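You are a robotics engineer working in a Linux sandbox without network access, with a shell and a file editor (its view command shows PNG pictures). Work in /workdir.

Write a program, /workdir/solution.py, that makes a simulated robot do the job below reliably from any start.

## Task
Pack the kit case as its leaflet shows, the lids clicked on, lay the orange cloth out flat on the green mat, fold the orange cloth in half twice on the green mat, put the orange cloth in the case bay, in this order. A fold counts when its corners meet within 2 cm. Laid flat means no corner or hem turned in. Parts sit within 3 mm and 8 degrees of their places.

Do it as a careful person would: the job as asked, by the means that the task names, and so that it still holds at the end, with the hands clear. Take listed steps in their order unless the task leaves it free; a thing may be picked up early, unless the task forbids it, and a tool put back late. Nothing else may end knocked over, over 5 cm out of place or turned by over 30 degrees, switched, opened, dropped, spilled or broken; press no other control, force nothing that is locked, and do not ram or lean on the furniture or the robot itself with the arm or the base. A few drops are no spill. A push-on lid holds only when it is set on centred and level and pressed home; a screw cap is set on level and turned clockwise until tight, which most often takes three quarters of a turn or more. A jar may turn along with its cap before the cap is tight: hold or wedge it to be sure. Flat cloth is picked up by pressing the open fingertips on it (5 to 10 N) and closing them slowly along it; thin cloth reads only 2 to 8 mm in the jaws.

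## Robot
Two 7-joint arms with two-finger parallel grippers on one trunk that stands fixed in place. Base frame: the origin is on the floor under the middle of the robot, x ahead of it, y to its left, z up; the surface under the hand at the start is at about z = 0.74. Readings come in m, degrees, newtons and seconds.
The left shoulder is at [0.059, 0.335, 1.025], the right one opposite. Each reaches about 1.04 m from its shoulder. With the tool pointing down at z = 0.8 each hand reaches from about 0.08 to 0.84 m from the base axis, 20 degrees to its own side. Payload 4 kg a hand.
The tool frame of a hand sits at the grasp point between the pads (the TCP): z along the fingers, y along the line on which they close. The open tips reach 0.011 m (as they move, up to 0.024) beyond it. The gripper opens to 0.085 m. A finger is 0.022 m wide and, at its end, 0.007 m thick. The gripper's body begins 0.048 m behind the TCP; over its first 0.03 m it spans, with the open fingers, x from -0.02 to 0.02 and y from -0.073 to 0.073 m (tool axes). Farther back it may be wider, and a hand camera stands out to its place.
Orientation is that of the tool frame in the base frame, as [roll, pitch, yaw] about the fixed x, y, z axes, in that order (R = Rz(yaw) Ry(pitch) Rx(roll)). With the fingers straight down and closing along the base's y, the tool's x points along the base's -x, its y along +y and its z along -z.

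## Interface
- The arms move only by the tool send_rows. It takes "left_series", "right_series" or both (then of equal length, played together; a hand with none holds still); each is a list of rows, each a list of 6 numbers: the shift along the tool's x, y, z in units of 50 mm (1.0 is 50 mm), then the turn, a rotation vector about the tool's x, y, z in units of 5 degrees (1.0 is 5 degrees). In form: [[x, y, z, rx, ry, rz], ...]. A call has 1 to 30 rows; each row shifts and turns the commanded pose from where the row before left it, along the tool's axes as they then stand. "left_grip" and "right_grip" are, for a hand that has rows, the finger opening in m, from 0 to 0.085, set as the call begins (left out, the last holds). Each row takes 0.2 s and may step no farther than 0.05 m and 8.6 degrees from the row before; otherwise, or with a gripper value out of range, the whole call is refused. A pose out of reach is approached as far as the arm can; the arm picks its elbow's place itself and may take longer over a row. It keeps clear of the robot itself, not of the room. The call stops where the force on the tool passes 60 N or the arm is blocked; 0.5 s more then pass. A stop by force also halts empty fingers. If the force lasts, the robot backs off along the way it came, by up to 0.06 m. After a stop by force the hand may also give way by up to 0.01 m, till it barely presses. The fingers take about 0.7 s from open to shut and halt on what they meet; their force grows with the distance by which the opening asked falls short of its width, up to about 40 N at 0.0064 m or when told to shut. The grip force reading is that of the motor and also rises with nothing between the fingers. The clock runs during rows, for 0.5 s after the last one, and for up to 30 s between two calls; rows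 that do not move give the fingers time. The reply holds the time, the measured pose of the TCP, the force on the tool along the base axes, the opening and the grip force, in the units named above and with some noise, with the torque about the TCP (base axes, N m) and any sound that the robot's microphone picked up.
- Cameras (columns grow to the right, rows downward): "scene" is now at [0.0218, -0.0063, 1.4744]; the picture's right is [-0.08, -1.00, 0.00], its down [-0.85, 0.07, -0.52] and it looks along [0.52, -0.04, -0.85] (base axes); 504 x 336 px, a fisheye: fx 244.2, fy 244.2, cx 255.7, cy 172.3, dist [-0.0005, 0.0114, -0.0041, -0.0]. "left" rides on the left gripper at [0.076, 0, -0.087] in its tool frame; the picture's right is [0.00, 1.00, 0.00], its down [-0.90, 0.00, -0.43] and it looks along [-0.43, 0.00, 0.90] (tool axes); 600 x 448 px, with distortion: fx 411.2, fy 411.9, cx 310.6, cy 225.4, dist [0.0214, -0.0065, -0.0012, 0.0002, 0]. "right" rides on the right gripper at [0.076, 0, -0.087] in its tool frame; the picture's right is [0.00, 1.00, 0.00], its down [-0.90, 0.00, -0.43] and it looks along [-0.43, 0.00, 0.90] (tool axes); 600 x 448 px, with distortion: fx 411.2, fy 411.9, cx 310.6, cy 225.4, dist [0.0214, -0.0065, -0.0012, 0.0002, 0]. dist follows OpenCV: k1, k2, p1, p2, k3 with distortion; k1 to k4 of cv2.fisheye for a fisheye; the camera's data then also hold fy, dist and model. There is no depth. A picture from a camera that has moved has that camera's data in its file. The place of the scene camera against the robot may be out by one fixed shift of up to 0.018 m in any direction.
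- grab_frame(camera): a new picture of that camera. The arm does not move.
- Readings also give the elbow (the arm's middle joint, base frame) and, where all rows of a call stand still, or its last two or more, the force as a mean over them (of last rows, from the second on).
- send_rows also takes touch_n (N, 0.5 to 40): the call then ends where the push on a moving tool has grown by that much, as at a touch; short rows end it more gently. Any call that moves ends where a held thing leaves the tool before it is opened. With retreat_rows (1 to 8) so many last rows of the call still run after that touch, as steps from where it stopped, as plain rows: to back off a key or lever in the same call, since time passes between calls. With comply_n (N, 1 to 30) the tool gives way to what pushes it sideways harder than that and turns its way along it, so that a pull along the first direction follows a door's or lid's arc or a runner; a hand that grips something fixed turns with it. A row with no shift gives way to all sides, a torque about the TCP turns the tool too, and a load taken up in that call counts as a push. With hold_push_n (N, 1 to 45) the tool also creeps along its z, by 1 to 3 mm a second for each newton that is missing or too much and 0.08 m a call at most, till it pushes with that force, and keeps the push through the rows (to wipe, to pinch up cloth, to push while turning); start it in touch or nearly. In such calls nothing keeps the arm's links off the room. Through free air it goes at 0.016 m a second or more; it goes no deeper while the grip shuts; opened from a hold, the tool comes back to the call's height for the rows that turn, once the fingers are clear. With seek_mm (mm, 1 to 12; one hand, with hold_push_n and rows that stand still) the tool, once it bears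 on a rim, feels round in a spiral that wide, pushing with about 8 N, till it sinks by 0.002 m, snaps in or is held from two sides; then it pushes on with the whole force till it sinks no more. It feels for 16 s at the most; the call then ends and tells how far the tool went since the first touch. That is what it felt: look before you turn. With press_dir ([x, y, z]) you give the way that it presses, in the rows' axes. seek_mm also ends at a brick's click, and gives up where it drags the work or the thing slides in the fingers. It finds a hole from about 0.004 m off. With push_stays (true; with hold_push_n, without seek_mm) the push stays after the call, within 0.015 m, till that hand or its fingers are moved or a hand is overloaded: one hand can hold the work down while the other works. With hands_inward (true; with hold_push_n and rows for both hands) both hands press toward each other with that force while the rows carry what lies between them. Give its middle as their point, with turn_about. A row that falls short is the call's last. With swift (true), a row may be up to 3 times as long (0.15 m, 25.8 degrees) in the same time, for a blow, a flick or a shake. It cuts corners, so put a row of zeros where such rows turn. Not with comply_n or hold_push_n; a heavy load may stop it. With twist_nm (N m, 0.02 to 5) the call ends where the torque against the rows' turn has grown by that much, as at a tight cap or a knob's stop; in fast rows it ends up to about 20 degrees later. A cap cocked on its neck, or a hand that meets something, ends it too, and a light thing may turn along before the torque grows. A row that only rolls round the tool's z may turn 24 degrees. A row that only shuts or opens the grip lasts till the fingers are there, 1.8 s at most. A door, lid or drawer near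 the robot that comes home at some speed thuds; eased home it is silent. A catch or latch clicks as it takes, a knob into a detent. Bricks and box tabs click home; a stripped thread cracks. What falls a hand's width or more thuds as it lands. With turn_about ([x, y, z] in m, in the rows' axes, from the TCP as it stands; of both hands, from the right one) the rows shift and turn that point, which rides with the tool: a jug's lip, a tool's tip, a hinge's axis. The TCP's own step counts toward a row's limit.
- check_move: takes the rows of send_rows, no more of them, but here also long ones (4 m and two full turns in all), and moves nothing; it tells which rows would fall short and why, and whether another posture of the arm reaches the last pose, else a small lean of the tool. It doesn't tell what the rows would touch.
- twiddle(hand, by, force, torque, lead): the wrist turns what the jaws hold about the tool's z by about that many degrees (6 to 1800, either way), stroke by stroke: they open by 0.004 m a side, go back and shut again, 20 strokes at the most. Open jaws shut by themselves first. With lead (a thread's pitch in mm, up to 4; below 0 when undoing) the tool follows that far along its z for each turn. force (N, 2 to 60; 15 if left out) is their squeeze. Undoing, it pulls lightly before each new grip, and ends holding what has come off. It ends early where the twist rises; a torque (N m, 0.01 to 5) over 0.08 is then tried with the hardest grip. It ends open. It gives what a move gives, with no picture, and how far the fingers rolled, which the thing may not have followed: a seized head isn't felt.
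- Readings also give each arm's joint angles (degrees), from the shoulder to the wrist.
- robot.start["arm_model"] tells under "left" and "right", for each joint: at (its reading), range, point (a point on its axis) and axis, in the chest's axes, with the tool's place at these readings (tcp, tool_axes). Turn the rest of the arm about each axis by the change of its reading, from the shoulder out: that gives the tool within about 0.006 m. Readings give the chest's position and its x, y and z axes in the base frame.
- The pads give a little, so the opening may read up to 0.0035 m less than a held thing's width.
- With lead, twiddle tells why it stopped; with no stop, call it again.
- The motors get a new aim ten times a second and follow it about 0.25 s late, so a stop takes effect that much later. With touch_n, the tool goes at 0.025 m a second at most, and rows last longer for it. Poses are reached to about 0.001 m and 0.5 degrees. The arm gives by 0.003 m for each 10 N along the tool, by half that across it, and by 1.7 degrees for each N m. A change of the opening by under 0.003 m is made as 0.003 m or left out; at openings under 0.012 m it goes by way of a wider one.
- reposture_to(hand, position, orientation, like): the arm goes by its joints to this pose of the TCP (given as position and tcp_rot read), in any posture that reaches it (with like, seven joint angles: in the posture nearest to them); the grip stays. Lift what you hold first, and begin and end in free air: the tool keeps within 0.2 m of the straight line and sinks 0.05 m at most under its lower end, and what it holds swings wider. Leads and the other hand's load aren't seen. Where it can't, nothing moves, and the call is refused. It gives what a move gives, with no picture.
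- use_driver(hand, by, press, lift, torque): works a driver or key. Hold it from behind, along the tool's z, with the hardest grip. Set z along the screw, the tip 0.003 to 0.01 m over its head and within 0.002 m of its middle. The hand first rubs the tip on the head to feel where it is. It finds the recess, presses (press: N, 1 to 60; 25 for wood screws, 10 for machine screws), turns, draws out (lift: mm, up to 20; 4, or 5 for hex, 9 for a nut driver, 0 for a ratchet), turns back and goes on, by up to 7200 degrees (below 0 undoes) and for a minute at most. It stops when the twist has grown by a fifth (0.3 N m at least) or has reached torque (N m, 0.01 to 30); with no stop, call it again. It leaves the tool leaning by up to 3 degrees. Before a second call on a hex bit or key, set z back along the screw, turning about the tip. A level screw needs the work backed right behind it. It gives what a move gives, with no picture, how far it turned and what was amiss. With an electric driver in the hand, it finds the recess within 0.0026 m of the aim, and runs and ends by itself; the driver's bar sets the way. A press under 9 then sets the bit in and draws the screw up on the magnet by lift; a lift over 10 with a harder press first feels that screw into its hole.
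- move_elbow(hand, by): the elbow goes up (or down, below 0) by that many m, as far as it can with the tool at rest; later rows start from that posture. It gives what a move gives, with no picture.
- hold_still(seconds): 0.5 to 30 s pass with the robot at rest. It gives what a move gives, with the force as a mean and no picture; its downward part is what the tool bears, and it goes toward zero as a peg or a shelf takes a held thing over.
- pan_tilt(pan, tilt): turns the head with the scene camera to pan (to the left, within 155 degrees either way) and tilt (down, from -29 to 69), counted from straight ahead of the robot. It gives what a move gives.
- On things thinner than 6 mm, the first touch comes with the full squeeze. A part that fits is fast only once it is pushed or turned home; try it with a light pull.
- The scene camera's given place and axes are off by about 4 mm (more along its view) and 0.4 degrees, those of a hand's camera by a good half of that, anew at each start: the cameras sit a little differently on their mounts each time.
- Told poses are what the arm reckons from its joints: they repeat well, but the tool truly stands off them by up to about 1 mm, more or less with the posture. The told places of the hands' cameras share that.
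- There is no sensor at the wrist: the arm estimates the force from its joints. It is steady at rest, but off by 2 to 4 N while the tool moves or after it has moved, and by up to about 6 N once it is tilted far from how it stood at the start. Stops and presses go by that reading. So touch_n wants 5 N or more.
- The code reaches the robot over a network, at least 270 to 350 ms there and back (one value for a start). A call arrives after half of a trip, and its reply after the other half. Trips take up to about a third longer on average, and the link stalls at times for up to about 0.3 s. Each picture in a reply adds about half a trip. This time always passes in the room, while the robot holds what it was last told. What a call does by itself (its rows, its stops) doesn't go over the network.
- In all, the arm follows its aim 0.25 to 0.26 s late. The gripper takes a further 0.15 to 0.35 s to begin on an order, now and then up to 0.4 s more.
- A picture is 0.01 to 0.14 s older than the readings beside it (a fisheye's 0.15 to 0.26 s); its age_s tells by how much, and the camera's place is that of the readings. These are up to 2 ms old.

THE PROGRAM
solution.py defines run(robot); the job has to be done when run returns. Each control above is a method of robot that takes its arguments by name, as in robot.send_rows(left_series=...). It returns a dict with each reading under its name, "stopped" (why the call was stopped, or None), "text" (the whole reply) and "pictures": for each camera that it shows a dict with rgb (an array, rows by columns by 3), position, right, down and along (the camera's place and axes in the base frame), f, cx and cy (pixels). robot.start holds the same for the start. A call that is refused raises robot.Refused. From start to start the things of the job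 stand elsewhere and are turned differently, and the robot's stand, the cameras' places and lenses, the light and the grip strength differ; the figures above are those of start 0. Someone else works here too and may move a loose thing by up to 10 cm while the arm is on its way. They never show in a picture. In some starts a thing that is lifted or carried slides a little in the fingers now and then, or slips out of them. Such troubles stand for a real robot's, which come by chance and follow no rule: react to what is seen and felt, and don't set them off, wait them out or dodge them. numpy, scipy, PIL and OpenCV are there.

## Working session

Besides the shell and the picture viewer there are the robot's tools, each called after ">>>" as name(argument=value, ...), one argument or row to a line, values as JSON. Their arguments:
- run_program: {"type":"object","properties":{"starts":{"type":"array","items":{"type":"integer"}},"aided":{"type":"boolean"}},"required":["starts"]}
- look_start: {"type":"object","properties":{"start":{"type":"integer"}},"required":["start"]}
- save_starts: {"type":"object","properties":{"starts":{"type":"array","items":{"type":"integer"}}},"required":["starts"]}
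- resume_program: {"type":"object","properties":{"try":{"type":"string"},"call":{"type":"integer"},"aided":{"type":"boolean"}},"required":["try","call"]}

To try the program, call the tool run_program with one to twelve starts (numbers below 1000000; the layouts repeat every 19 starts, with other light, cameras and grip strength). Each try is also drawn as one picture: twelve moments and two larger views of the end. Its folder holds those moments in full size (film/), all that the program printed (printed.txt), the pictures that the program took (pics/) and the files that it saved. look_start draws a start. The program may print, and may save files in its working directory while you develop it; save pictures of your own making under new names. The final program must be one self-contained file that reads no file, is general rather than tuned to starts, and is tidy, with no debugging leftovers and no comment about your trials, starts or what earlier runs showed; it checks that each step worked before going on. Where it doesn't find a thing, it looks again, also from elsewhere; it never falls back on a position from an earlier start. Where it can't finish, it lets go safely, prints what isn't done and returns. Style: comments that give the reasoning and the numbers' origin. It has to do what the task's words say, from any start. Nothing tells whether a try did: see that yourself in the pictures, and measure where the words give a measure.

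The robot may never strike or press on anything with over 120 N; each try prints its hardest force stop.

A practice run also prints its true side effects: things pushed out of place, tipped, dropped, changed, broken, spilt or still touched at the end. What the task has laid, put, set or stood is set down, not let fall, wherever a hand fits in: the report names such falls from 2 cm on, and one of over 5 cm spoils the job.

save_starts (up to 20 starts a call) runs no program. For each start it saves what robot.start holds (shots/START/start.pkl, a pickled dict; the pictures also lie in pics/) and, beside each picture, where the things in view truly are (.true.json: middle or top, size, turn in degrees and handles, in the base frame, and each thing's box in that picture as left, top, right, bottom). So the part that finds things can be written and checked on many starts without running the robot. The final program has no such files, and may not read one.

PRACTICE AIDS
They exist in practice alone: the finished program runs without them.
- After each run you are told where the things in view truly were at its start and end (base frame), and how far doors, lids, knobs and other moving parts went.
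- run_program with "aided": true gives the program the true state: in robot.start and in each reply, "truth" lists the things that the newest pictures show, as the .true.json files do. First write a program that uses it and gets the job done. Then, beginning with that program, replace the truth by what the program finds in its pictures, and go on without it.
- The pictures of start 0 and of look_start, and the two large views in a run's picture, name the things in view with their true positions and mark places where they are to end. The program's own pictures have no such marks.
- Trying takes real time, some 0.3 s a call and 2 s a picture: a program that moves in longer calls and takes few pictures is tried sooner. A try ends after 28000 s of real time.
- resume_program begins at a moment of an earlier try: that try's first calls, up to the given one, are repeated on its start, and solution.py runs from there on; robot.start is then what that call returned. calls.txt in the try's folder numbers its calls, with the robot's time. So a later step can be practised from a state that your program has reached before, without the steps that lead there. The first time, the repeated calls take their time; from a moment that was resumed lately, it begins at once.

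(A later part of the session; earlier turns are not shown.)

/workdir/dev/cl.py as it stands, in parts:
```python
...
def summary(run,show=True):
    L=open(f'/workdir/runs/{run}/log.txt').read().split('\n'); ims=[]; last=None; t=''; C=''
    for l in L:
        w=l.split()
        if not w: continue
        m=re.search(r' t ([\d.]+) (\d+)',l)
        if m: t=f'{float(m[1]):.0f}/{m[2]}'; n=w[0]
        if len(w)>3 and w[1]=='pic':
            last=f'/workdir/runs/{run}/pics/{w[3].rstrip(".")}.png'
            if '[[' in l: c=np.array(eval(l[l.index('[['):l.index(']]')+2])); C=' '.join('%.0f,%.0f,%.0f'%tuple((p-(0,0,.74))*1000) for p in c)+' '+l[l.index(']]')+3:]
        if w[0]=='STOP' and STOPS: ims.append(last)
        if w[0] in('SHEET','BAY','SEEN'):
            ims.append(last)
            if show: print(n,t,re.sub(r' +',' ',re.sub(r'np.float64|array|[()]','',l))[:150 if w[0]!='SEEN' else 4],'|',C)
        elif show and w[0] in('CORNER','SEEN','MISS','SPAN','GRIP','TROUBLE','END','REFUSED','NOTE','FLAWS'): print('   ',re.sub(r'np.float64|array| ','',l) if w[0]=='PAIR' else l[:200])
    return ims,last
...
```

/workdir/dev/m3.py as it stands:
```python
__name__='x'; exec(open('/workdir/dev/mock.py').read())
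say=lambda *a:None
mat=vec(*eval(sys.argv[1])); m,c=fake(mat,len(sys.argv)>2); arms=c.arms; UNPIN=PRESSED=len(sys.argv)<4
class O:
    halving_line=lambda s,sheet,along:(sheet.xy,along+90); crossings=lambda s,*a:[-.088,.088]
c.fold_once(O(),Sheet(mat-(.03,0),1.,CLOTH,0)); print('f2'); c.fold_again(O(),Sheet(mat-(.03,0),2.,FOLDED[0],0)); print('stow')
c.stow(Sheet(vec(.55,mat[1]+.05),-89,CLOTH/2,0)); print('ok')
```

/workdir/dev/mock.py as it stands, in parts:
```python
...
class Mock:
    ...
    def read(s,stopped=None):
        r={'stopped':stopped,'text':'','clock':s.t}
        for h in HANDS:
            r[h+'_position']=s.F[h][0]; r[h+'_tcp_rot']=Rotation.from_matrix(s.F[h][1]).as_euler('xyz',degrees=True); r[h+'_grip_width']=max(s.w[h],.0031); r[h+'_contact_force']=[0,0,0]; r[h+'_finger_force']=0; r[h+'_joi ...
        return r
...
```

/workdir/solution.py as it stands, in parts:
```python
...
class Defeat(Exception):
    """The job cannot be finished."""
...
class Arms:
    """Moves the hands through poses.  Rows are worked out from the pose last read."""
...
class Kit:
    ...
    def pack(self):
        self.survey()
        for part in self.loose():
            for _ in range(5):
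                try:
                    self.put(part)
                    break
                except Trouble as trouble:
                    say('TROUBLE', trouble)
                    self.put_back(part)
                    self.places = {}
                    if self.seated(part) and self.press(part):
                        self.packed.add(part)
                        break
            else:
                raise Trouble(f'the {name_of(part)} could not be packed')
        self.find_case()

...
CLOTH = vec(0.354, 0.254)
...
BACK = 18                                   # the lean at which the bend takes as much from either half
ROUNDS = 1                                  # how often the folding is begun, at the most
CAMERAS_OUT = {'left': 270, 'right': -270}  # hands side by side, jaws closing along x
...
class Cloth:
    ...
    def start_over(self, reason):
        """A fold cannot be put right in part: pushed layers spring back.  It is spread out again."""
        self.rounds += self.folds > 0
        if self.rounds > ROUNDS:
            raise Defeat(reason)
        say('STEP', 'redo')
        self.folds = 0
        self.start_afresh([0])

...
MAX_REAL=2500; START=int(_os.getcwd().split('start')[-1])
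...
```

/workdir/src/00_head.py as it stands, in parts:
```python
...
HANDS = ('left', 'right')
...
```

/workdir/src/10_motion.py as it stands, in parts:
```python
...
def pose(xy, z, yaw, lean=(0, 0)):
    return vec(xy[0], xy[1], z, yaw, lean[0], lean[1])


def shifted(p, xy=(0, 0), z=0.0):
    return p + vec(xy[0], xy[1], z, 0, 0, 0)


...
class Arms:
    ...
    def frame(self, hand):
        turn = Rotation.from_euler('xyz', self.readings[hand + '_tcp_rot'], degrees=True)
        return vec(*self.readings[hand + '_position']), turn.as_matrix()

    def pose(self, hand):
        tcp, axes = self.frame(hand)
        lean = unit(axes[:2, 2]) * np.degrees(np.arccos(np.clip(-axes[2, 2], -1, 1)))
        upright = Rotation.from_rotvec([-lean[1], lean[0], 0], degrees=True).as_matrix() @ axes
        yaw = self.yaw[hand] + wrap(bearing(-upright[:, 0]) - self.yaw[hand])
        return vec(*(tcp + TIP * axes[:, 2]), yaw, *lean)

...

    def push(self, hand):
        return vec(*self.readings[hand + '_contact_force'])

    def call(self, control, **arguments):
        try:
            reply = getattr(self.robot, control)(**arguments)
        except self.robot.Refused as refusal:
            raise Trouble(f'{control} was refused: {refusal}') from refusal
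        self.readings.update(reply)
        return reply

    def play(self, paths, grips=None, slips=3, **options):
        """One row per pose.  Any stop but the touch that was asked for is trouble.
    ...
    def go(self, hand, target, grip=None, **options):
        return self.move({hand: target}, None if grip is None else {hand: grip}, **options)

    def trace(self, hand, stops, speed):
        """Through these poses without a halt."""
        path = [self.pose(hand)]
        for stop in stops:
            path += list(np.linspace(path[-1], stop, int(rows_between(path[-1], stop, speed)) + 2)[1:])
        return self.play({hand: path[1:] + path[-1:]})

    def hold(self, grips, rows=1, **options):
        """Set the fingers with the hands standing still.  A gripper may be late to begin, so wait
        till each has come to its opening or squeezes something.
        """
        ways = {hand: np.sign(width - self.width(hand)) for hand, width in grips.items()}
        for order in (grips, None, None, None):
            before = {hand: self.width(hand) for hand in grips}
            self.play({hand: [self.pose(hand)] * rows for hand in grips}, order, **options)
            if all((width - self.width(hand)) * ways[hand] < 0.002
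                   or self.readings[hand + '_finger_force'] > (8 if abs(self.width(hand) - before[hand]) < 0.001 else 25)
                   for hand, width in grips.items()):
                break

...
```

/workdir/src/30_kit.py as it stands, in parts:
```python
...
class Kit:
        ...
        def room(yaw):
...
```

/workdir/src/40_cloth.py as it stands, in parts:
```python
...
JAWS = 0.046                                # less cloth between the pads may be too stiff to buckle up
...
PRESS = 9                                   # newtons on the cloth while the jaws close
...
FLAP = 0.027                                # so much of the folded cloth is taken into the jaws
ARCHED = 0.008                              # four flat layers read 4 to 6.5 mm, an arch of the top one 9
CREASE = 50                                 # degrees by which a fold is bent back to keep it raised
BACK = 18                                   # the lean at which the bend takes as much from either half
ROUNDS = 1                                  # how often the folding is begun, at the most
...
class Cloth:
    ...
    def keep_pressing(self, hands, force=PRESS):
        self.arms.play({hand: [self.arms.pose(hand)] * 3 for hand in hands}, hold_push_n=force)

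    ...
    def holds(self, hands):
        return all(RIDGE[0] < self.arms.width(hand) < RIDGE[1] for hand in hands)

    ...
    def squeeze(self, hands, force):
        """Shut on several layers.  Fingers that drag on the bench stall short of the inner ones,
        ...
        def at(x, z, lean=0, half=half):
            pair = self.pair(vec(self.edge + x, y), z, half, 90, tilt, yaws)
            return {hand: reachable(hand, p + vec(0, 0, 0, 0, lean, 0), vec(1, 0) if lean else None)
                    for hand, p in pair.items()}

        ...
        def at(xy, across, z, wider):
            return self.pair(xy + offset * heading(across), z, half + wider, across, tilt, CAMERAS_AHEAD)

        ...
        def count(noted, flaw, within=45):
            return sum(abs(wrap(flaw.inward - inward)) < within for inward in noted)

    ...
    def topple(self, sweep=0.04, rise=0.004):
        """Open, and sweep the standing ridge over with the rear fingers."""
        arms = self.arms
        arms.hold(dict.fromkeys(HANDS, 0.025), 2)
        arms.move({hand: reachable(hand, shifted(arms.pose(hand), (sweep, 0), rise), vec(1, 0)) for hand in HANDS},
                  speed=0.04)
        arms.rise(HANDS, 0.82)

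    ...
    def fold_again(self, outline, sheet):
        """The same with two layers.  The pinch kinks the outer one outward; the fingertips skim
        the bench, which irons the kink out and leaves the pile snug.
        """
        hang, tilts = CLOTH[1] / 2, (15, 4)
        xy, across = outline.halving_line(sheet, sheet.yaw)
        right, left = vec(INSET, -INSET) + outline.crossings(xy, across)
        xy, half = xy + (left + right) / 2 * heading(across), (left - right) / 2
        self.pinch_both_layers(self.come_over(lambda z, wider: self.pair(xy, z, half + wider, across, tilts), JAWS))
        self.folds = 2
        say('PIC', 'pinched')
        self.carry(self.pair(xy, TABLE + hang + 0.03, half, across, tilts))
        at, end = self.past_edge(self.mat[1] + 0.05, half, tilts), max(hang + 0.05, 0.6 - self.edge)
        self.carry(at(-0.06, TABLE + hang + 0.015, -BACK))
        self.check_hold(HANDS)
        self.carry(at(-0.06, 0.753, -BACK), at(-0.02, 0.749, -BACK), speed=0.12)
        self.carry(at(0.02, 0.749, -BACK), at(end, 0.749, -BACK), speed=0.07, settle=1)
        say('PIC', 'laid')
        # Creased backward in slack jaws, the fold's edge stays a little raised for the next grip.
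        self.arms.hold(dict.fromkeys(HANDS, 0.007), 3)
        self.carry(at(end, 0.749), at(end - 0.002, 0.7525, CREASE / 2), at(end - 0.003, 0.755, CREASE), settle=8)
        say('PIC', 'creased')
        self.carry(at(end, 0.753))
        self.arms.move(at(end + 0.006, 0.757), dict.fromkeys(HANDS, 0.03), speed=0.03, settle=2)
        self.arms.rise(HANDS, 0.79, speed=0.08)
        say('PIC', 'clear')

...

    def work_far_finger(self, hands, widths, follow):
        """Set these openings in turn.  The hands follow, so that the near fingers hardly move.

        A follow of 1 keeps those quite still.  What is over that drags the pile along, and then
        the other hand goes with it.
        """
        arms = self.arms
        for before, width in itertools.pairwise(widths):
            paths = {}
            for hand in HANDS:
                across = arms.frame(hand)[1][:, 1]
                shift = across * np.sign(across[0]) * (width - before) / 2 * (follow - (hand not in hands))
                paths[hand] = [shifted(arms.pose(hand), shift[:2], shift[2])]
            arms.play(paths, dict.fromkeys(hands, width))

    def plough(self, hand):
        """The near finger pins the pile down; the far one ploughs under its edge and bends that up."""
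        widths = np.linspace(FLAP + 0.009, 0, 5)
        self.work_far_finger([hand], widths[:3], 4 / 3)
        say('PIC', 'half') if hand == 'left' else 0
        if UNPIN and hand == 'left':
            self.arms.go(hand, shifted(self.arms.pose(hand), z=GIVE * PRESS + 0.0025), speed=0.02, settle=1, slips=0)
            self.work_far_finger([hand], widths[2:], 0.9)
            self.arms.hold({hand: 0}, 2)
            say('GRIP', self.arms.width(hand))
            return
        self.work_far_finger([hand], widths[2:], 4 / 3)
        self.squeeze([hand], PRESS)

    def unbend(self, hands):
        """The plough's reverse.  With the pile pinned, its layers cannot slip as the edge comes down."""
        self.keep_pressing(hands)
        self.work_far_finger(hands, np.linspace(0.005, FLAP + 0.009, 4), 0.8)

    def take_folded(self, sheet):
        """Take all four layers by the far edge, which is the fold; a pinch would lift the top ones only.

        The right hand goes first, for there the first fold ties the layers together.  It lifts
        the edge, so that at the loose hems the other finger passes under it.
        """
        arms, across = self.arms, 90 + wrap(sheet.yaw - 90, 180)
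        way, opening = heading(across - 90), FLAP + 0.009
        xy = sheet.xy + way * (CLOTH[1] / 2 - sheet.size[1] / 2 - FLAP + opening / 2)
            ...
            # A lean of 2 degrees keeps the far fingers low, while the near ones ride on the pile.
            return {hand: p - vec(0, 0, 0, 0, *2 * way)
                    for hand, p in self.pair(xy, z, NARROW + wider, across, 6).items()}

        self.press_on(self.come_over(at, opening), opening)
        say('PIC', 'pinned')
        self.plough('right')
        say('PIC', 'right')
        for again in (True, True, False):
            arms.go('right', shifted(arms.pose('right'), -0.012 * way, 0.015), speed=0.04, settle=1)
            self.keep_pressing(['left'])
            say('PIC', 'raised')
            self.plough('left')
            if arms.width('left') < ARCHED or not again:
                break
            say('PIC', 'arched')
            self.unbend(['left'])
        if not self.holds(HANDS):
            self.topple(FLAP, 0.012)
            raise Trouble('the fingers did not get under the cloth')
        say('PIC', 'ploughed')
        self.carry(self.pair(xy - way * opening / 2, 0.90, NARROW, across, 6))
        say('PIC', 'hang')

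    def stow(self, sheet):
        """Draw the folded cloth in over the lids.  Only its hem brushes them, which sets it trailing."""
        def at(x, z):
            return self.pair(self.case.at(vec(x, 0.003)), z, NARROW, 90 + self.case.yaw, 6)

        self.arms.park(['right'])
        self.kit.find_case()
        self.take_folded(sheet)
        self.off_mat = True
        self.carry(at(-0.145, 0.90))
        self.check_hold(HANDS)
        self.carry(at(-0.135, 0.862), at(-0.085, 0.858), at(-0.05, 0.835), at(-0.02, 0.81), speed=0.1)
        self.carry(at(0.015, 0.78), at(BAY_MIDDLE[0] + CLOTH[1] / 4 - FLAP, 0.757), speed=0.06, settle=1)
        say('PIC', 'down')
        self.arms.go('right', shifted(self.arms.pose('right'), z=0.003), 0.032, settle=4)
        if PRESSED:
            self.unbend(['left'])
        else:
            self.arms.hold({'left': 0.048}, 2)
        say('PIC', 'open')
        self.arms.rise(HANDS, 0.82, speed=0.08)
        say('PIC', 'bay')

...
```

```bash
cd /workdir && cat src/35_outline.py; for s in 103 132 121 128; do echo == $s; grep -E "^(NOTE|GRIP|TROUBLE|SHEET|END|BAY)" runs/071_start$s/log.txt | tail -32 | cut -c1-150; done
```

```text
# ---------------------------------------------------------------------------------- the cloth's outline

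CLOTH = vec(0.354, 0.254)

# inward: the bearing of the corner's bisector.  index: its place along the outline.
Corner = namedtuple('Corner', 'xy inward score index')
Flaw = namedtuple('Flaw', 'xy inward missing')
# yaw: that of the long side.  flaw: how far the outline and the rectangle are apart at the worst.
Sheet = namedtuple('Sheet', 'xy yaw size flaw')


class Outline:
    """The cloth from above, as a closed line with a point every millimetre."""

    def __init__(self, views, masks, plan, z=TABLE):
        # Each spot is taken from the camera most nearly above it: folds stand up from the bench.
        seen = np.array([plan.of(view, view.clear, z) > 0.99 for view in views])
        nearest = np.argmin([norm(plan.xy - view.origin[:2]) for view in views] + 9.0 * ~seen, 0)
        share = np.choose(nearest, [plan.of(view, mask, z) for view, mask in zip(views, masks)])
        self.shade = np.choose(nearest, [plan.of(view, np.log(view.value + 0.02), z) for view in views])
        mask = cv2.morphologyEx((share > 0.5).astype(np.uint8), cv2.MORPH_CLOSE, plan.disc(0.002))
        contours = cv2.findContours(mask, cv2.RETR_EXTERNAL, cv2.CHAIN_APPROX_NONE)[0]
        contour = max(contours, key=cv2.contourArea, default=None)
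        self.area = 0 if contour is None else cv2.contourArea(contour) * plan.step ** 2
        if self.area < 0.025 ** 2:
            raise Trouble('the cloth is not in view')
        self.plan, self.mask = plan, cv2.drawContours(0 * mask, [contour], 0, 1, -1)
        self.middle = plan.xy[self.mask > 0].mean(0)
        line = gaussian_filter1d(plan.place(contour[:, 0]), 0.001 / plan.step, axis=0, mode='wrap')
        run = np.cumsum(norm(line - np.roll(line, 1, 0)))
        self.points = np.stack([np.interp(np.arange(0, run[-1], 0.001), run, values, period=run[-1])
                                for values in line.T], 1)
        well_seen = cv2.erode(seen.any(0).astype(np.uint8), plan.disc(0.003), borderValue=0)
        self.cut_off = self.at(well_seen, self.points) < 0.5

    def at(self, image, points):
        return View.sample(image, self.plan.cell(points).reshape(1, -1, 2)).reshape(points.shape[:-1])

    def stretch(self, first, last):
        count = len(self.points)
        return self.points[(first + np.arange((last - first) % count + 1)) % count]

    def corners(self):
        """Points where two straight hems meet, best first.

        A fold also makes a point in the outline, but mostly a blunt one with curved sides, shaded
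        where it stands up.  The cloth's own corners are square, sharp and evenly lit.
        """
        before, after = (np.roll(self.points, shift, 0) - self.points for shift in (14, -14))
        pointed = (before * after).sum(1) / (norm(before) * norm(after) + 1e-9)
        pointed[self.at(self.mask, self.points + (before + after) / 4) < 0.5] = -1
        peaks = (pointed == maximum_filter1d(pointed, 21, mode='wrap')) & (pointed > -0.75)
        found = []
        for index in np.flatnonzero(peaks & ~maximum_filter1d(self.cut_off, 21, mode='wrap')):
            tip, middles, ways, wobble = self.points[index], [], [], 0
            for hem in (self.stretch(index - 22, index - 4), self.stretch(index + 4, index + 22)):
                _, spread, axes = np.linalg.svd(hem - hem.mean(0))
                middles.append(hem.mean(0))
                ways.append(axes[0] * np.sign(axes[0] @ (hem.mean(0) - tip)))
                wobble += spread[1] / np.sqrt(len(hem)) / 2
            angle, inward = abs(wrap(bearing(ways[0]) - bearing(ways[1]))), bearing(ways[0] + ways[1])
            runs = np.linalg.lstsq(np.stack([ways[0], -ways[1]], 1), middles[1] - middles[0], rcond=None)[0]
            meeting = middles[0] + runs[0] * ways[0]
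            blunt = norm(self.stretch(index - 6, index + 6) - meeting).min()
            fan = heading(inward + np.linspace(-0.33, 0.33, 7) * angle).T
            uneven = self.at(self.shade, tip + np.linspace(0.006, 0.028, 8)[:, None, None] * fan).std()
            misses = vec((angle - 88) / 22, wobble / 0.0005, max(blunt - 0.0015, 0) / 0.002, uneven / 0.06)
            found.append(Corner(meeting if blunt < 0.004 else tip, inward, 4 / (4 + misses @ misses), index))
        return sorted(found, key=lambda corner: -corner.score)

    def between(self, a, b):
        """The shorter way along the outline between two corners: x along its chord, y inward."""
        line = min(self.stretch(a.index, b.index), self.stretch(b.index, a.index), key=len)
        return turned(line - line[0], -bearing(line[-1] - line[0]))

    def chord(self, xy, way):
        """Where the line through xy keeps 25 mm inside the outline: the middle and half length."""
        steps = np.arange(-0.2, 0.2, 0.002)
        inner = cv2.erode(self.mask, self.plan.disc(0.025))
        inside = steps[self.at(inner, xy + steps[:, None] * heading(way)) > 0.5]
        if not len(inside):
            raise Trouble('the cloth has no room for the fingers')
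        return (inside[0] + inside[-1]) / 2, (inside[-1] - inside[0]) / 2

    def crossings(self, xy, way):
        """How far along that way the line through xy enters and leaves, over the width of open jaws."""
        along, aside = turned(self.points - xy, -way).T
        return [np.median(along[(abs(aside) < 0.025) & (side * along > 0)]) for side in (-1, 1)]

    def flaws(self, sheet):
        """How much may be turned in at each of the sheet's sides, and at each of its corners."""
        sides, corners = [], []
        for quarter in range(4):
            inward, size = sheet.yaw + 90 * quarter, np.roll(sheet.size, quarter)
            line = sheet.xy + turned(np.linspace(*rectangle(size)[[0, 3]], 51), inward)
            gaps = norm(line[:, None] - self.points).min(1)
            sides.append(Flaw(line[25], wrap(inward), max(gaps[6:-6].max(), CLOTH[quarter % 2] - size[0])))
            corners.append(Flaw(line[0], wrap(inward + 45), gaps[0]))
        return sides, corners

    def halving_line(self, sheet, along):
        """A point and the bearing of the line midway between the two ends that lie along that way.

        The cloth keeps a slight shear, so that line is not always square to its sides.
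        """
        x, y = turned(self.points - sheet.xy, -along).T
        ends = abs(y) < 0.8 * abs(y).max()
        slope, offset = np.mean([np.polyfit(y[end], x[end], 1) for end in (ends & (x > 0), ends & (x < 0))], 0)
        return sheet.xy + offset * heading(along), along + 90 - np.degrees(np.arctan(slope))

    def sheet(self):
        """The rectangle that most of the outline follows."""
        def outside(values):
            return (abs(turned(self.points - values[:2], -values[2])) - values[3:] / 2).max(1)

        middle, size, yaw = cv2.minAreaRect(self.points.astype(np.float32))
        values = least_squares(outside, [*middle, yaw, *size], loss='soft_l1', f_scale=0.001,
                               x_scale=[1, 1, 400, 1, 1]).x
        xy, yaw, size = values[:2], values[2], values[3:]
        gaps = norm(xy + turned(rectangle(size), yaw)[:, None] - self.points).min(1)
        flaw = max(abs(outside(values)).max(), gaps.max())
        if size[1] > size[0]:
            yaw, size = yaw + 90, size[::-1]
        return Sheet(xy, wrap(yaw, 180), size, flaw)


== 103
NOTE ('red', 'yellow', 'blue')
TROUBLE the fingers met something on their way to the red pot
NOTE PACKED
SHEET 0.248 [ 0.7733 -0.1439] 56.6 [0.162  0.1524] 0.0319
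GRIP [0.0032]
GRIP [0.0045]
SHEET 0.368 [ 0.7835 -0.1193] 86.3 [0.2447 0.1497] 0.0592
GRIP [0.0029]
GRIP [0.0024]
SHEET 0.59 [ 0.734 -0.092] -82.1 [0.3087 0.1847] 0.0636
SHEET 0.629 [ 0.6387 -0.1042] -4.3 [0.3318 0.1877] 0.0727
SHEET 0.793 [ 0.6543 -0.1053] 2.5 [0.3537 0.2054] 0.0153
SHEET 0.786 [ 0.6554 -0.1099] 88.4 [0.3504 0.2057] 0.0162
SHEET 0.999 [ 0.7051 -0.1138] -88.6 [0.3541 0.2546] 0.0084
SHEET 0.959 [ 0.6572 -0.1123] -3.3 [0.3474 0.25  ] 0.0122
GRIP [0.0083, 0.0024]
SHEET 0.518 [ 0.572  -0.0848] 89.9 [0.2573 0.1812] 0.0128
SHEET 0.527 [ 0.6532 -0.1153] 0.6 [0.2611 0.1817] 0.0127
GRIP [0.0048]
NOTE 344 tent      at 530 -52 741 247  20   1 |  -5  -0   0 |   5   0   0 | 258 -18   0 top 63 spread 264
NOTE 346 closed    at 545 -44 741 216  21   1 |  -5   0   0 |   5   0   0 | 240 -25   0 top 64 spread 246
GRIP [0.0067]
GRIP lifted [0.0019, 0.0048]
NOTE 351 thin      at 540 -48 741 206  26   1 |  -4   0   0 |   4  -0   0 | 242 -22   0 top 64 spread 247
NOTE 357 tent      at 537 -56 741 223  24   0 |  -5   0   0 |   5   0   0 | 248 -27   0 top 82 spread 254
NOTE 359 closed    at 555 -44 742 190  13  -0 |  -2   3   0 |   2  -3  -0 | 221 -36  -0 top 82 spread 226
GRIP [0.0035]
GRIP lifted [0.0035, 0.0045]
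NOTE 366 pinched   at 658 -62 741 -112  16   1 | -106  12   0 | 106 -12   0 |  72  34   0 top 83 spread 220
END real time up
== 132
GRIP [0.0027]
GRIP [0.0025]
SHEET 0.581 [ 0.6681 -0.216 ] 19.1 [0.2809 0.1899] 0.0298
SHEET 0.584 [ 0.6086 -0.1647] 88.5 [0.2779 0.1922] 0.0314
SHEET 0.618 [ 0.6682 -0.155 ] -89.1 [0.2931 0.1927] 0.0425
SHEET 0.625 [ 0.6009 -0.1593] -0.9 [0.2927 0.1932] 0.0431
SHEET 0.767 [ 0.6057 -0.1637] 4.1 [0.3578 0.1929] 0.0035
SHEET 0.757 [ 0.604  -0.1638] 89.5 [0.3537 0.1927] 0.0044
SHEET 1.004 [ 0.6557 -0.1623] -89.3 [0.3557 0.255 ] 0.011
SHEET 1.007 [ 0.605  -0.1647] -0.9 [0.355  0.2554] 0.0072
GRIP [0.0025, 0.0025]
SHEET 0.511 [ 0.5233 -0.136 ] 89.8 [0.258  0.1779] 0.0029
SHEET 0.503 [ 0.6049 -0.1633] 1.0 [0.2573 0.1759] 0.0041
GRIP [0.0032]
NOTE 324 tent      at 482 -95 742 256  -3   0 |   0   0  -0 |  -0   0   0 | 252  -3   4 top 65 spread 256
NOTE 326 closed    at 498 -85 742 230  -9   0 |   2   0  -0 |  -2   0   0 | 221  -6   4 top 64 spread 232
GRIP [0.0032]
GRIP lifted [0.0027, 0.0032]
NOTE 333 thin      at 495 -88 742 225  -2   0 |   1  -1  -0 |  -1   1   0 | 218   0   4 top 64 spread 226
NOTE 339 tent      at 480 -110 742 244  14   0 |   0  -0  -0 |   0   0   0 | 240  14   4 top 84 spread 244
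NOTE 341 closed    at 495 -102 741 215  12   0 |  -2  -3   0 |   2   3   0 | 212  12   5 top 84 spread 218
GRIP [0.0027]
GRIP lifted [0.0027, 0.0032]
NOTE 345 thin      at 496 -102 741 214  15   1 |  -2  -3   0 |   2   3   0 | 214  14   5 top 85 spread 217
NOTE 351 tent      at 502 -100 742 225 -10   2 |   3  -2   0 |  -3   2  -0 | 224 -14   4 top 105 spread 228
NOTE 353 closed    at 524 -88 742 194 -16   0 |   3  -2   1 |  -3   2  -1 | 193 -19   4 top 105 spread 198
GRIP [0.0032]
GRIP lifted [0.0027, 0.0032]
NOTE 358 pinched   at 612 -97 742 -104   7  -1 | -100   3   0 | 100  -3   0 |  98  -6   4 top 105 spread 204
NOTE 363 laid      at 484 -36 742   8   8   0 |  -1  -4   2 |   1   4  -2 |  18   2  -2 top 27 spread 20
NOTE 366 creased   at 480 -40 743   8   8   0 |  -0  -4   2 |   0   4  -2 |  18   4  -2 top 29 spread 20
END real time up
== 121
SHEET 0.868 [ 0.5543 -0.1612] -1.1 [0.3062 0.2554] 0.0167
SHEET 1.01 [ 0.5566 -0.1629] 2.6 [0.3556 0.2557] 0.0057
GRIP [0.0036, 0.0024]
SHEET 0.51 [ 0.4744 -0.1334] 89.0 [0.2584 0.1776] 0.0043
SHEET 0.503 [ 0.5545 -0.165 ] 1.1 [0.258  0.1758] 0.0057
GRIP [0.004]
NOTE 293 tent      at 683 -99 742 -255   2  -1 |  -2   0   1 |   2   0  -1 | -251   5  -1 top 66 spread 257
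NOTE 295 closed    at 669 -92 742 -224   3  -1 |  -3   0   1 |   3   0  -1 | -220   5  -1 top 66 spread 227
GRIP [0.0036]
GRIP lifted [0.0024, 0.004]
NOTE 302 thin      at 660 -88 741 -216  -1   0 | -10   3   0 |  10  -3   0 | -212   1   0 top 66 spread 225
NOTE 308 tent      at 674 -112 742 -248   9   0 |  -4   1   1 |   4  -1  -1 | -245  11  -1 top 87 spread 252
NOTE 310 closed    at 660 -106 742 -223   8   0 |  -4   0   1 |   4  -0  -1 | -221  10  -1 top 87 spread 227
GRIP [0.0052]
GRIP lifted [0.0052, 0.004]
NOTE 317 pinched   at 554 -100 741 -110   4   1 | -108   6   0 | 108  -6   0 |  98  -4   2 top 87 spread 217
NOTE 323 laid      at 489 -29 742  -1   1   2 |  -2   0   0 |   2   0  -0 |  12  -4  -0 top 25 spread 15
NOTE 326 creased   at 495 -28 742  -2   0   2 |  -2   0   0 |   2  -0  -0 |  13  -4  -0 top 32 spread 16
NOTE 330 clear     at 488 -30 742  -2   0   2 |  -2   0   0 |   2  -0  -0 |  14  -2  -0 top 17 spread 17
SHEET 0.257 [ 0.55   -0.1145] -88.5 [0.1786 0.1297] 0.0048
NOTE 344 pinned    at 489 -30 742  -1   0   2 |  -2   0   0 |   2  -0  -0 |  14  -4  -0 top 17 spread 17
GRIP [0.0048]
NOTE 351 right     at 490 -28 742  -0   0   2 |  -2   0   0 |   2   0  -0 |  14  -3  -0 top 22 spread 17
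NOTE 354 raised    at 490 -24 742  -0   0   2 |  -2   0   0 |   2  -0  -0 |  14  -4  -0 top 36 spread 18
NOTE 357 half      at 492 -20 742  -2   0   2 |  -2   0   0 |   2  -0  -0 |  14  -4  -0 top 36 spread 17
GRIP [0.0068]
NOTE 362 ploughed  at 474 -26 742   0   0   2 |  -2   0   0 |   2  -0  -0 |  14  -4  -0 top 36 spread 17
NOTE 364 hang      at 584 -32 788  -6   4  14 |  -2   0   2 |   2  -0  -2 |   4 -10   2 top 177 spread 20
NOTE 368 down      at 606 287 749   5   2   2 |   0   1   1 |   0  -1  -1 |   1  -5  -2 top 37 spread 9
NOTE 371 open      at 606 287 749   5   2   2 |   0   1   1 |   0  -1  -1 |   1  -5  -2 top 31 spread 9
NOTE 373 bay       at 606 287 749   6   2   2 |   0   1   1 |   0  -1  -1 |   1  -5  -2 top 21 spread 9
BAY [0.1758 0.1271] 0.0057 [-0.018 -0.024]
== 128
SHEET 0.825 [ 0.6053 -0.1138] -1.1 [0.357  0.2076] 0.0031
SHEET 0.82 [ 0.6042 -0.1146] -89.2 [0.3551 0.2076] 0.0029
SHEET 1.001 [ 0.6567 -0.1149] 89.8 [0.3542 0.2542] 0.0038
SHEET 1.0 [ 0.6033 -0.114 ] 1.5 [0.3539 0.254 ] 0.0054
GRIP [0.0022, 0.0022]
SHEET 0.515 [ 0.5233 -0.0848] 89.6 [0.2598 0.1779] 0.0045
SHEET 0.506 [ 0.6059 -0.1137] 1.1 [0.2579 0.1765] 0.0038
GRIP [0.0048]
NOTE 319 tent      at 482 -46 742 256  -2  -2 |   2   0  -0 |  -2  -0   0 | 252  -2   0 top 63 spread 259
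NOTE 321 closed    at 500 -33 742 224  -7  -0 |   4   0  -0 |  -4   0   0 | 218  -6   2 top 64 spread 228
GRIP [0.0033]
GRIP lifted [0.0033, 0.0048]
NOTE 325 thin      at 497 -36 744 222   0  -3 |   1  -0  -1 |  -1   0   1 | 217   0  -1 top 64 spread 223
NOTE 331 tent      at 481 -55 743 253  -1  -2 |   1   0  -1 |  -1   0   1 | 249   0   0 top 85 spread 254
NOTE 333 closed    at 496 -48 743 224   0  -2 |   0  -0  -1 |  -0   0   1 | 220  -0   0 top 85 spread 224
GRIP [0.0041]
GRIP lifted [0.0041, 0.0048]
NOTE 337 pinched   at 608 -46 742 -111   0   2 | -110  -2   1 | 110   2  -1 | 107   0   1 top 85 spread 221
NOTE 342 laid      at 486 19 744   0   1   4 |  -0  -2   3 |   0   2  -3 |  16   2  -3 top 25 spread 18
NOTE 345 creased   at 492 10 744  -1   0   4 |  -1  -2   2 |   1   2  -2 |  17   2  -2 top 32 spread 19
NOTE 349 clear     at 492 8 744  -0  -0   5 |  -0  -2   3 |   0   2  -3 |  16   4  -3 top 22 spread 19
SHEET 0.256 [ 0.5629 -0.0709] -83.9 [0.1792 0.1292] 0.006
NOTE 363 pinned    at 494 10 744   0  -0   4 |  -0  -2   4 |   0   2  -4 |  16   4  -4 top 18 spread 19
GRIP [0.0037]
NOTE 370 right     at 493 12 744   1  -0   5 |  -1  -2   3 |   1   2  -3 |  17   2  -3 top 28 spread 19
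NOTE 373 raised    at 494 18 744   0  -0   4 |  -1  -2   4 |   1   2  -4 |  17   2  -4 top 40 spread 20
NOTE 376 half      at 496 22 744   0  -0   4 |  -1  -2   4 |   1   2  -4 |  17   2  -4 top 41 spread 20
GRIP 0.0041
NOTE 381 ploughed  at 484 14 744   1  -0   4 |  -1  -2   4 |   1   2  -4 |  17   2  -2 top 41 spread 19
NOTE 383 hang      at 581 14 802  -6  -4   2 |  -5  -4   2 |   5   4  -2 |   6  -4   0 top 185 spread 14
NOTE 387 down      at 656 338 753  -2  -3   3 |  -0  -4   1 |   0   4  -1 |   6  -3  -4 top 43 spread 10
END real time up
```

```bash
cd /workdir && cp -r src src_071 && python - <<'E'
import re
p='src/40_cloth.py'; s=open(p).read()
def rep(a,b):
    global s
    assert s.count(a)==1,(a,s.count(a)); s=s.replace(a,b)
rep("ARCHED = 0.008                              # four flat layers read 4 to 6.5 mm, an arch of the top one 9\n","")
rep("BACK = 18  ","BACK = 23  ")
i=s.index("    def work_far_finger"); j=s.index("    def take_folded")
s=s[:i]+'''    def plough(self, hand):
        """The near finger pins the pile down; the far one ploughs under its edge and bends that up.

        The hand goes back as the jaws close, by half their travel to keep the near finger still,
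        and a third more, which drags the pile along; the other hand goes with the pile.
        """
        arms = self.arms
        for before, width in itertools.pairwise(np.linspace(FLAP + 0.009, 0, 5)):
            paths = {}
            for each in HANDS:
                across = arms.frame(each)[1][:, 1]
                shift = across * np.sign(across[0]) * (width - before) / 2 * ((each == hand) + 1 / 3)
                paths[each] = [shifted(arms.pose(each), shift[:2], shift[2])]
            arms.play(paths, {hand: width})
        self.squeeze([hand], PRESS)

'''+s[j:]
i=s.index("        for again in (True, True, False):"); j=s.index("        if not self.holds(HANDS):\n            self.topple(FLAP")
s=s[:i]+'''        arms.go('right', shifted(arms.pose('right'), -0.012 * way, 0.015), speed=0.04, settle=3)
        self.keep_pressing(['left'])
        self.plough('left')
'''+s[j:]
rep("""        if PRESSED:
            self.unbend(['left'])
        else:
            self.arms.hold({'left': 0.048}, 2)
""","""        self.arms.hold({'left': JAWS}, 4)
""")
rep("at(end - 0.003, 0.755, CREASE), settle=8)","at(end - 0.003, 0.755, CREASE), settle=11)")
rep("""        the bench, which irons the kink out and leaves the pile snug.
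        \"\"\"
        hang, tilts""","""        the bench, which irons the kink out and leaves the pile snug.  The wrists need 19 degrees
        of tilt between them; the left hand, which leans out to reach anyway, takes the most.
        \"\"\"
        hang, tilts""")
open(p,'w').write(s)
E
for d in runs/07[01]_* runs/06[5-9]_*; do f=$d/log.txt; [ -f $f ] && awk -v d=$d '/ t [0-9.]+ [0-9]+/{for(i=1;i<=NF;i++)if($i=="t"){c=$(i+1);r=$(i+2)}} END{printf "%s clock %.0f real %d\n",d,c,r}' $f; done | awk '{print $1,$3,$5,$5/($3+1)}' | column -c 200; grep -l "STEP redo" runs/*/log.txt
```

```text
runs/058_start87/log.txt
runs/059_start101/log.txt
runs/059_start105/log.txt
runs/059_start106/log.txt
runs/069_start114/log.txt
runs/069_start121/log.txt
runs/069_start123/log.txt
runs/069_start128/log.txt
runs/069_start130/log.txt
runs/069_start131/log.txt
runs/070_start122/log.txt
runs/070_start130/log.txtbash: column: command not found
```

```bash
cd /workdir && python - <<'E'
p='src/40_cloth.py'; s=open(p).read()
a="""The wrists need 19 degrees
        of tilt between them; the left hand, which leans out to reach anyway, takes the most.
"""
assert a in s
s=s.replace(a,"""Tilted by 15 degrees, the
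        left fingers bear on the loose hems with their outer corners; 4 more give the wrists room.
""")
open(p,'w').write(s)
import glob,re
for d in sorted(glob.glob('runs/07[01]_*')+glob.glob('runs/069_*')+glob.glob('runs/058_*')+glob.glob('runs/06[2-8]_*')):
    try: L=open(d+'/log.txt').read().split('\n')
    except: continue
    T=[];redo=None
    for l in L:
        m=re.search(r' t ([\d.]+) (\d+)',l)
        if m: T.append((float(m[1]),int(m[2])))
        if l.startswith('STEP redo') and redo is None: redo=T[-1]
    if len(T)>5:
        k=[t for t in T if t[0]>T[-1][0]-150][0]
        print(d[5:],T[0],T[-1],'last150 rate %.1f'%((T[-1][1]-k[1])/(T[-1][0]-k[0]+1e-9)),redo or '')
E
```

```text
058_start87 (555.0, 3) (1588.8, 3600) last150 rate 3.4 (931.8, 1228)
062_start87 (553.2, 2) (582.0, 67) last150 rate 2.3 
063_start87 (553.2, 3) (765.3, 738) last150 rate 3.7 
064_start87 (553.2, 2) (793.1, 902) last150 rate 4.4 
065_start87 (553.2, 2) (650.0, 283) last150 rate 2.9 
066_start87 (553.2, 3) (645.2, 292) last150 rate 3.1 
067_start87 (553.2, 3) (693.6, 527) last150 rate 3.7 
068_start87 (555.2, 4) (773.5, 1192) last150 rate 6.4 
069_start114 (7.7, 10) (890.7, 3149) last150 rate 4.4 (690.6, 2244)
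069_start119 (7.9, 10) (711.3, 2266) last150 rate 5.1 
069_start120 (7.4, 9) (797.7, 2738) last150 rate 5.0 
069_start121 (8.2, 10) (969.6, 3147) last150 rate 2.6 (628.5, 1997)
069_start122 (7.5, 9) (762.0, 2467) last150 rate 4.2 
069_start123 (8.0, 9) (945.0, 2895) last150 rate 4.4 (945.0, 2895)
069_start126 (8.2, 10) (780.3, 2609) last150 rate 5.0 
069_start128 (8.3, 10) (759.1, 2467) last150 rate 5.0 (759.1, 2467)
069_start129 (7.8, 9) (770.7, 2457) last150 rate 4.7 
069_start130 (8.4, 10) (841.3, 3147) last150 rate 4.7 (624.0, 2112)
069_start131 (7.9, 11) (862.4, 2694) last150 rate 2.8 (563.0, 1594)
069_start132 (7.9, 10) (786.3, 2625) last150 rate 4.0 
070_start114 (7.7, 7) (873.7, 2263) last150 rate 4.2 
070_start119 (7.9, 7) (720.7, 1802) last150 rate 3.6 
070_start120 (7.4, 7) (793.8, 2190) last150 rate 4.6 
070_start121 (8.2, 8) (747.1, 2024) last150 rate 4.2 
070_start122 (7.5, 6) (817.7, 2198) last150 rate 4.0 (817.7, 2198)
070_start123 (8.0, 8) (369.4, 615) last150 rate 1.8 
070_start126 (8.2, 7) (877.8, 2255) last150 rate 3.4 
070_start128 (8.2, 9) (799.9, 2185) last150 rate 3.6 
070_start129 (7.8, 7) (859.9, 2260) last150 rate 3.9 
070_start130 (8.4, 7) (710.7, 1925) last150 rate 4.1 (710.7, 1925)
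070_start131 (7.8, 8) (953.1, 2623) last150 rate 3.9 
070_start132 (7.9, 8) (758.9, 2106) last150 rate 3.5 
071_start100 (9.0, 8) (769.1, 2351) last150 rate 5.5 
071_start103 (9.2, 9) (750.0, 2494) last150 rate 6.6 
071_start108 (7.9, 8) (794.3, 2497) last150 rate 5.6 
071_start114 (7.7, 6) (778.1, 2460) last150 rate 6.6 
071_start119 (7.9, 8) (789.7, 2372) last150 rate 5.5 
071_start120 (7.4, 7) (803.6, 2491) last150 rate 2.6 
071_start121 (8.2, 8) (743.5, 2389) last150 rate 5.7 
071_start122 (7.5, 7) (819.5, 2499) last150 rate 3.5 
071_start128 (8.2, 8) (774.5, 2493) last150 rate 7.0 
071_start129 (7.8, 7) (757.3, 2488) last150 rate 6.4 
071_start130 (8.4, 8) (781.4, 2292) last150 rate 5.3 
071_start132 (7.9, 8) (738.9, 2492) last150 rate 7.0 
```

```bash
cd /workdir && python - <<'E'
import re,glob
for p in glob.glob('src/*.py'):
    s=open(p).read()
    s=s.replace("say('TROUBLE', trouble)","print(f'Looking again, because {trouble}.')")
    s=s.replace("say('STEP', 'redo')","print(f'Spreading the cloth out again, because {reason}.')")
    s=re.sub(r"(?m)^ *say\(.*\n","",s)
    s=s.replace("ROUNDS = 1 ","ROUNDS = 3 ")
    open(p,'w').write(s)
E
cat > dev/hook2.py <<'E'


# ---- development hook: a log and a cap on real time
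import time as _t, os as _os
_out=open('log.txt','w',buffering=1); _t0=_t.time(); _n=[0]; MAX_REAL=[3680]
def say(*a): print(*a,file=_out)
_print=print
def print(*a,**k):
    _print(*a,**k)
    if not k: _print('TROUBLE',*a,file=_out)
_KNOWN=['clock','chest position','chest axes','head pan, tilt']+[h+'_'+k for h in HANDS for k in['position','tcp_rot','contact_force','moment','grip_width','finger_force','joint angles','elbow','mean force']]+['stops so far']
_call=Arms.call
def _logged(self,control,**a):
    if _t.time()-_t0>MAX_REAL[0]: MAX_REAL[0]+=200; raise Defeat('the real time for this try is up')
    r=_call(self,control,**a); _n[0]+=1
    if control=='grab_frame': say(_n[0],'pic',a['camera'],max(_os.listdir('pics'))[:-4]); return r
    extra=[l[:220] for l in r['text'].split('\n') if l.split(':')[0] not in _KNOWN and 'allow a turn' not in l]
    opt={k:v for k,v in a.items() if 'series' not in k and 'grip' not in k and k not in('position','orientation','like')}
    for h in HANDS:
        if h+'_series' in a or a.get('hand')==h:
            p=self.pose(h); say(_n[0],h[0],*['%.4f'%v for v in p[:3]],*['%.0f'%v for v in p[3:]],'F',*r[h+'_contact_force'],'w',r[h+'_grip_width'],r[h+'_finger_force'],'q',*[int(v) for v in r[h+'_joint angles']],'t',r['clock'],round(_t.time()-_t0),opt or '',extra or ''); extra=None
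    return r
Arms.call=_logged
def _wrap(cls,name,before=None,after=None):
    f=getattr(cls,name)
    def g(self,*a,**k):
        if before: before(self,*a)
        r=f(self,*a,**k)
        if after: after(self,r,*a)
        return r
    setattr(cls,name,g)
for _m in('spread','turn','drape','fold_once','fold_again','stow','fetch'): _wrap(Cloth,_m,lambda s,*a,m=_m:say('STEP',m,_n[0],round(_t.time()-_t0)))
for _m in('squeeze','lift_and_shut'): _wrap(Cloth,_m,None,lambda s,r,hands,*a,m=_m:say('GRIP',m,[(h[0],s.arms.width(h)) for h in hands]))
for _m in('seated','press','insert'): _wrap(Kit,_m,None,lambda s,r,part,*a,m=_m:say('KIT',m,part,r))
_wrap(Outline,'sheet',None,lambda s,r:say('SHEET',round(s.area/CLOTH.prod(),3),r.xy.round(4),round(r.yaw,1),r.size.round(4),round(r.flaw,4)))
E
cat src/*.py > clean.py; python -m py_compile clean.py && grep -c "say(" clean.py; grep -n -E "UNPIN|PRESSED|ARCHED|unbend|work_far" clean.py; cat clean.py dev/hook2.py > solution.py; python dev/m3.py .535,-.265 | tail -5; python - <<'E'
import ast,builtins
t=ast.parse(open('/workdir/clean.py').read())
stores={n.id for n in ast.walk(t) if isinstance(n,ast.Name) and isinstance(n.ctx,ast.Store)}|{n.name for n in ast.walk(t) if isinstance(n,(ast.FunctionDef,ast.ClassDef))}|{a.arg for n in ast.walk(t) if isinstance(n,ast.arguments) for a in n.args+n.kwonlyargs+[x for x in(n.vararg,n.kwarg) if x]}|{a.asname or a.name for n in ast.walk(t) if isinstance(n,(ast.Import,ast.ImportFrom)) for a in n.names}|{n.name for n in ast.walk(t) if isinstance(n,ast.ExceptHandler)}
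loads={n.id for n in ast.walk(t) if isinstance(n,ast.Name) and isinstance(n.ctx,ast.Load)}; attrs={n.attr for n in ast.walk(t) if isinstance(n,ast.Attribute)}
print('undefined',loads-stores-set(dir(builtins))); print('unused',stores-loads-attrs)
E
mkdir -p /tmp/h/pics && cd /tmp/h && python -c "
exec(open('/workdir/solution.py').read()); print('x'); print(open('log.txt').read())"
```

```text
0
f2
stow
ok
undefined set()
unused {'_', '__init__', 'trace', 'push'}
x
TROUBLE x
```

```bash
cd /workdir && python - <<'E'
p='src/10_motion.py'; s=open(p).read()
i=s.index("    def push(self"); j=s.index("    def call(self"); s=s[:i]+s[j:]
i=s.index("    def trace(self"); j=s.index("    def hold(self"); s=s[:i]+s[j:]
open(p,'w').write(s)
E
cat src/*.py > clean.py; grep -n -E "\.trace|\.push\(" clean.py; cat clean.py dev/hook2.py > solution.py; python -m py_compile solution.py && python dev/m3.py .535,-.265 | tail -1; cp -r src src_072
```

```text
ok
```

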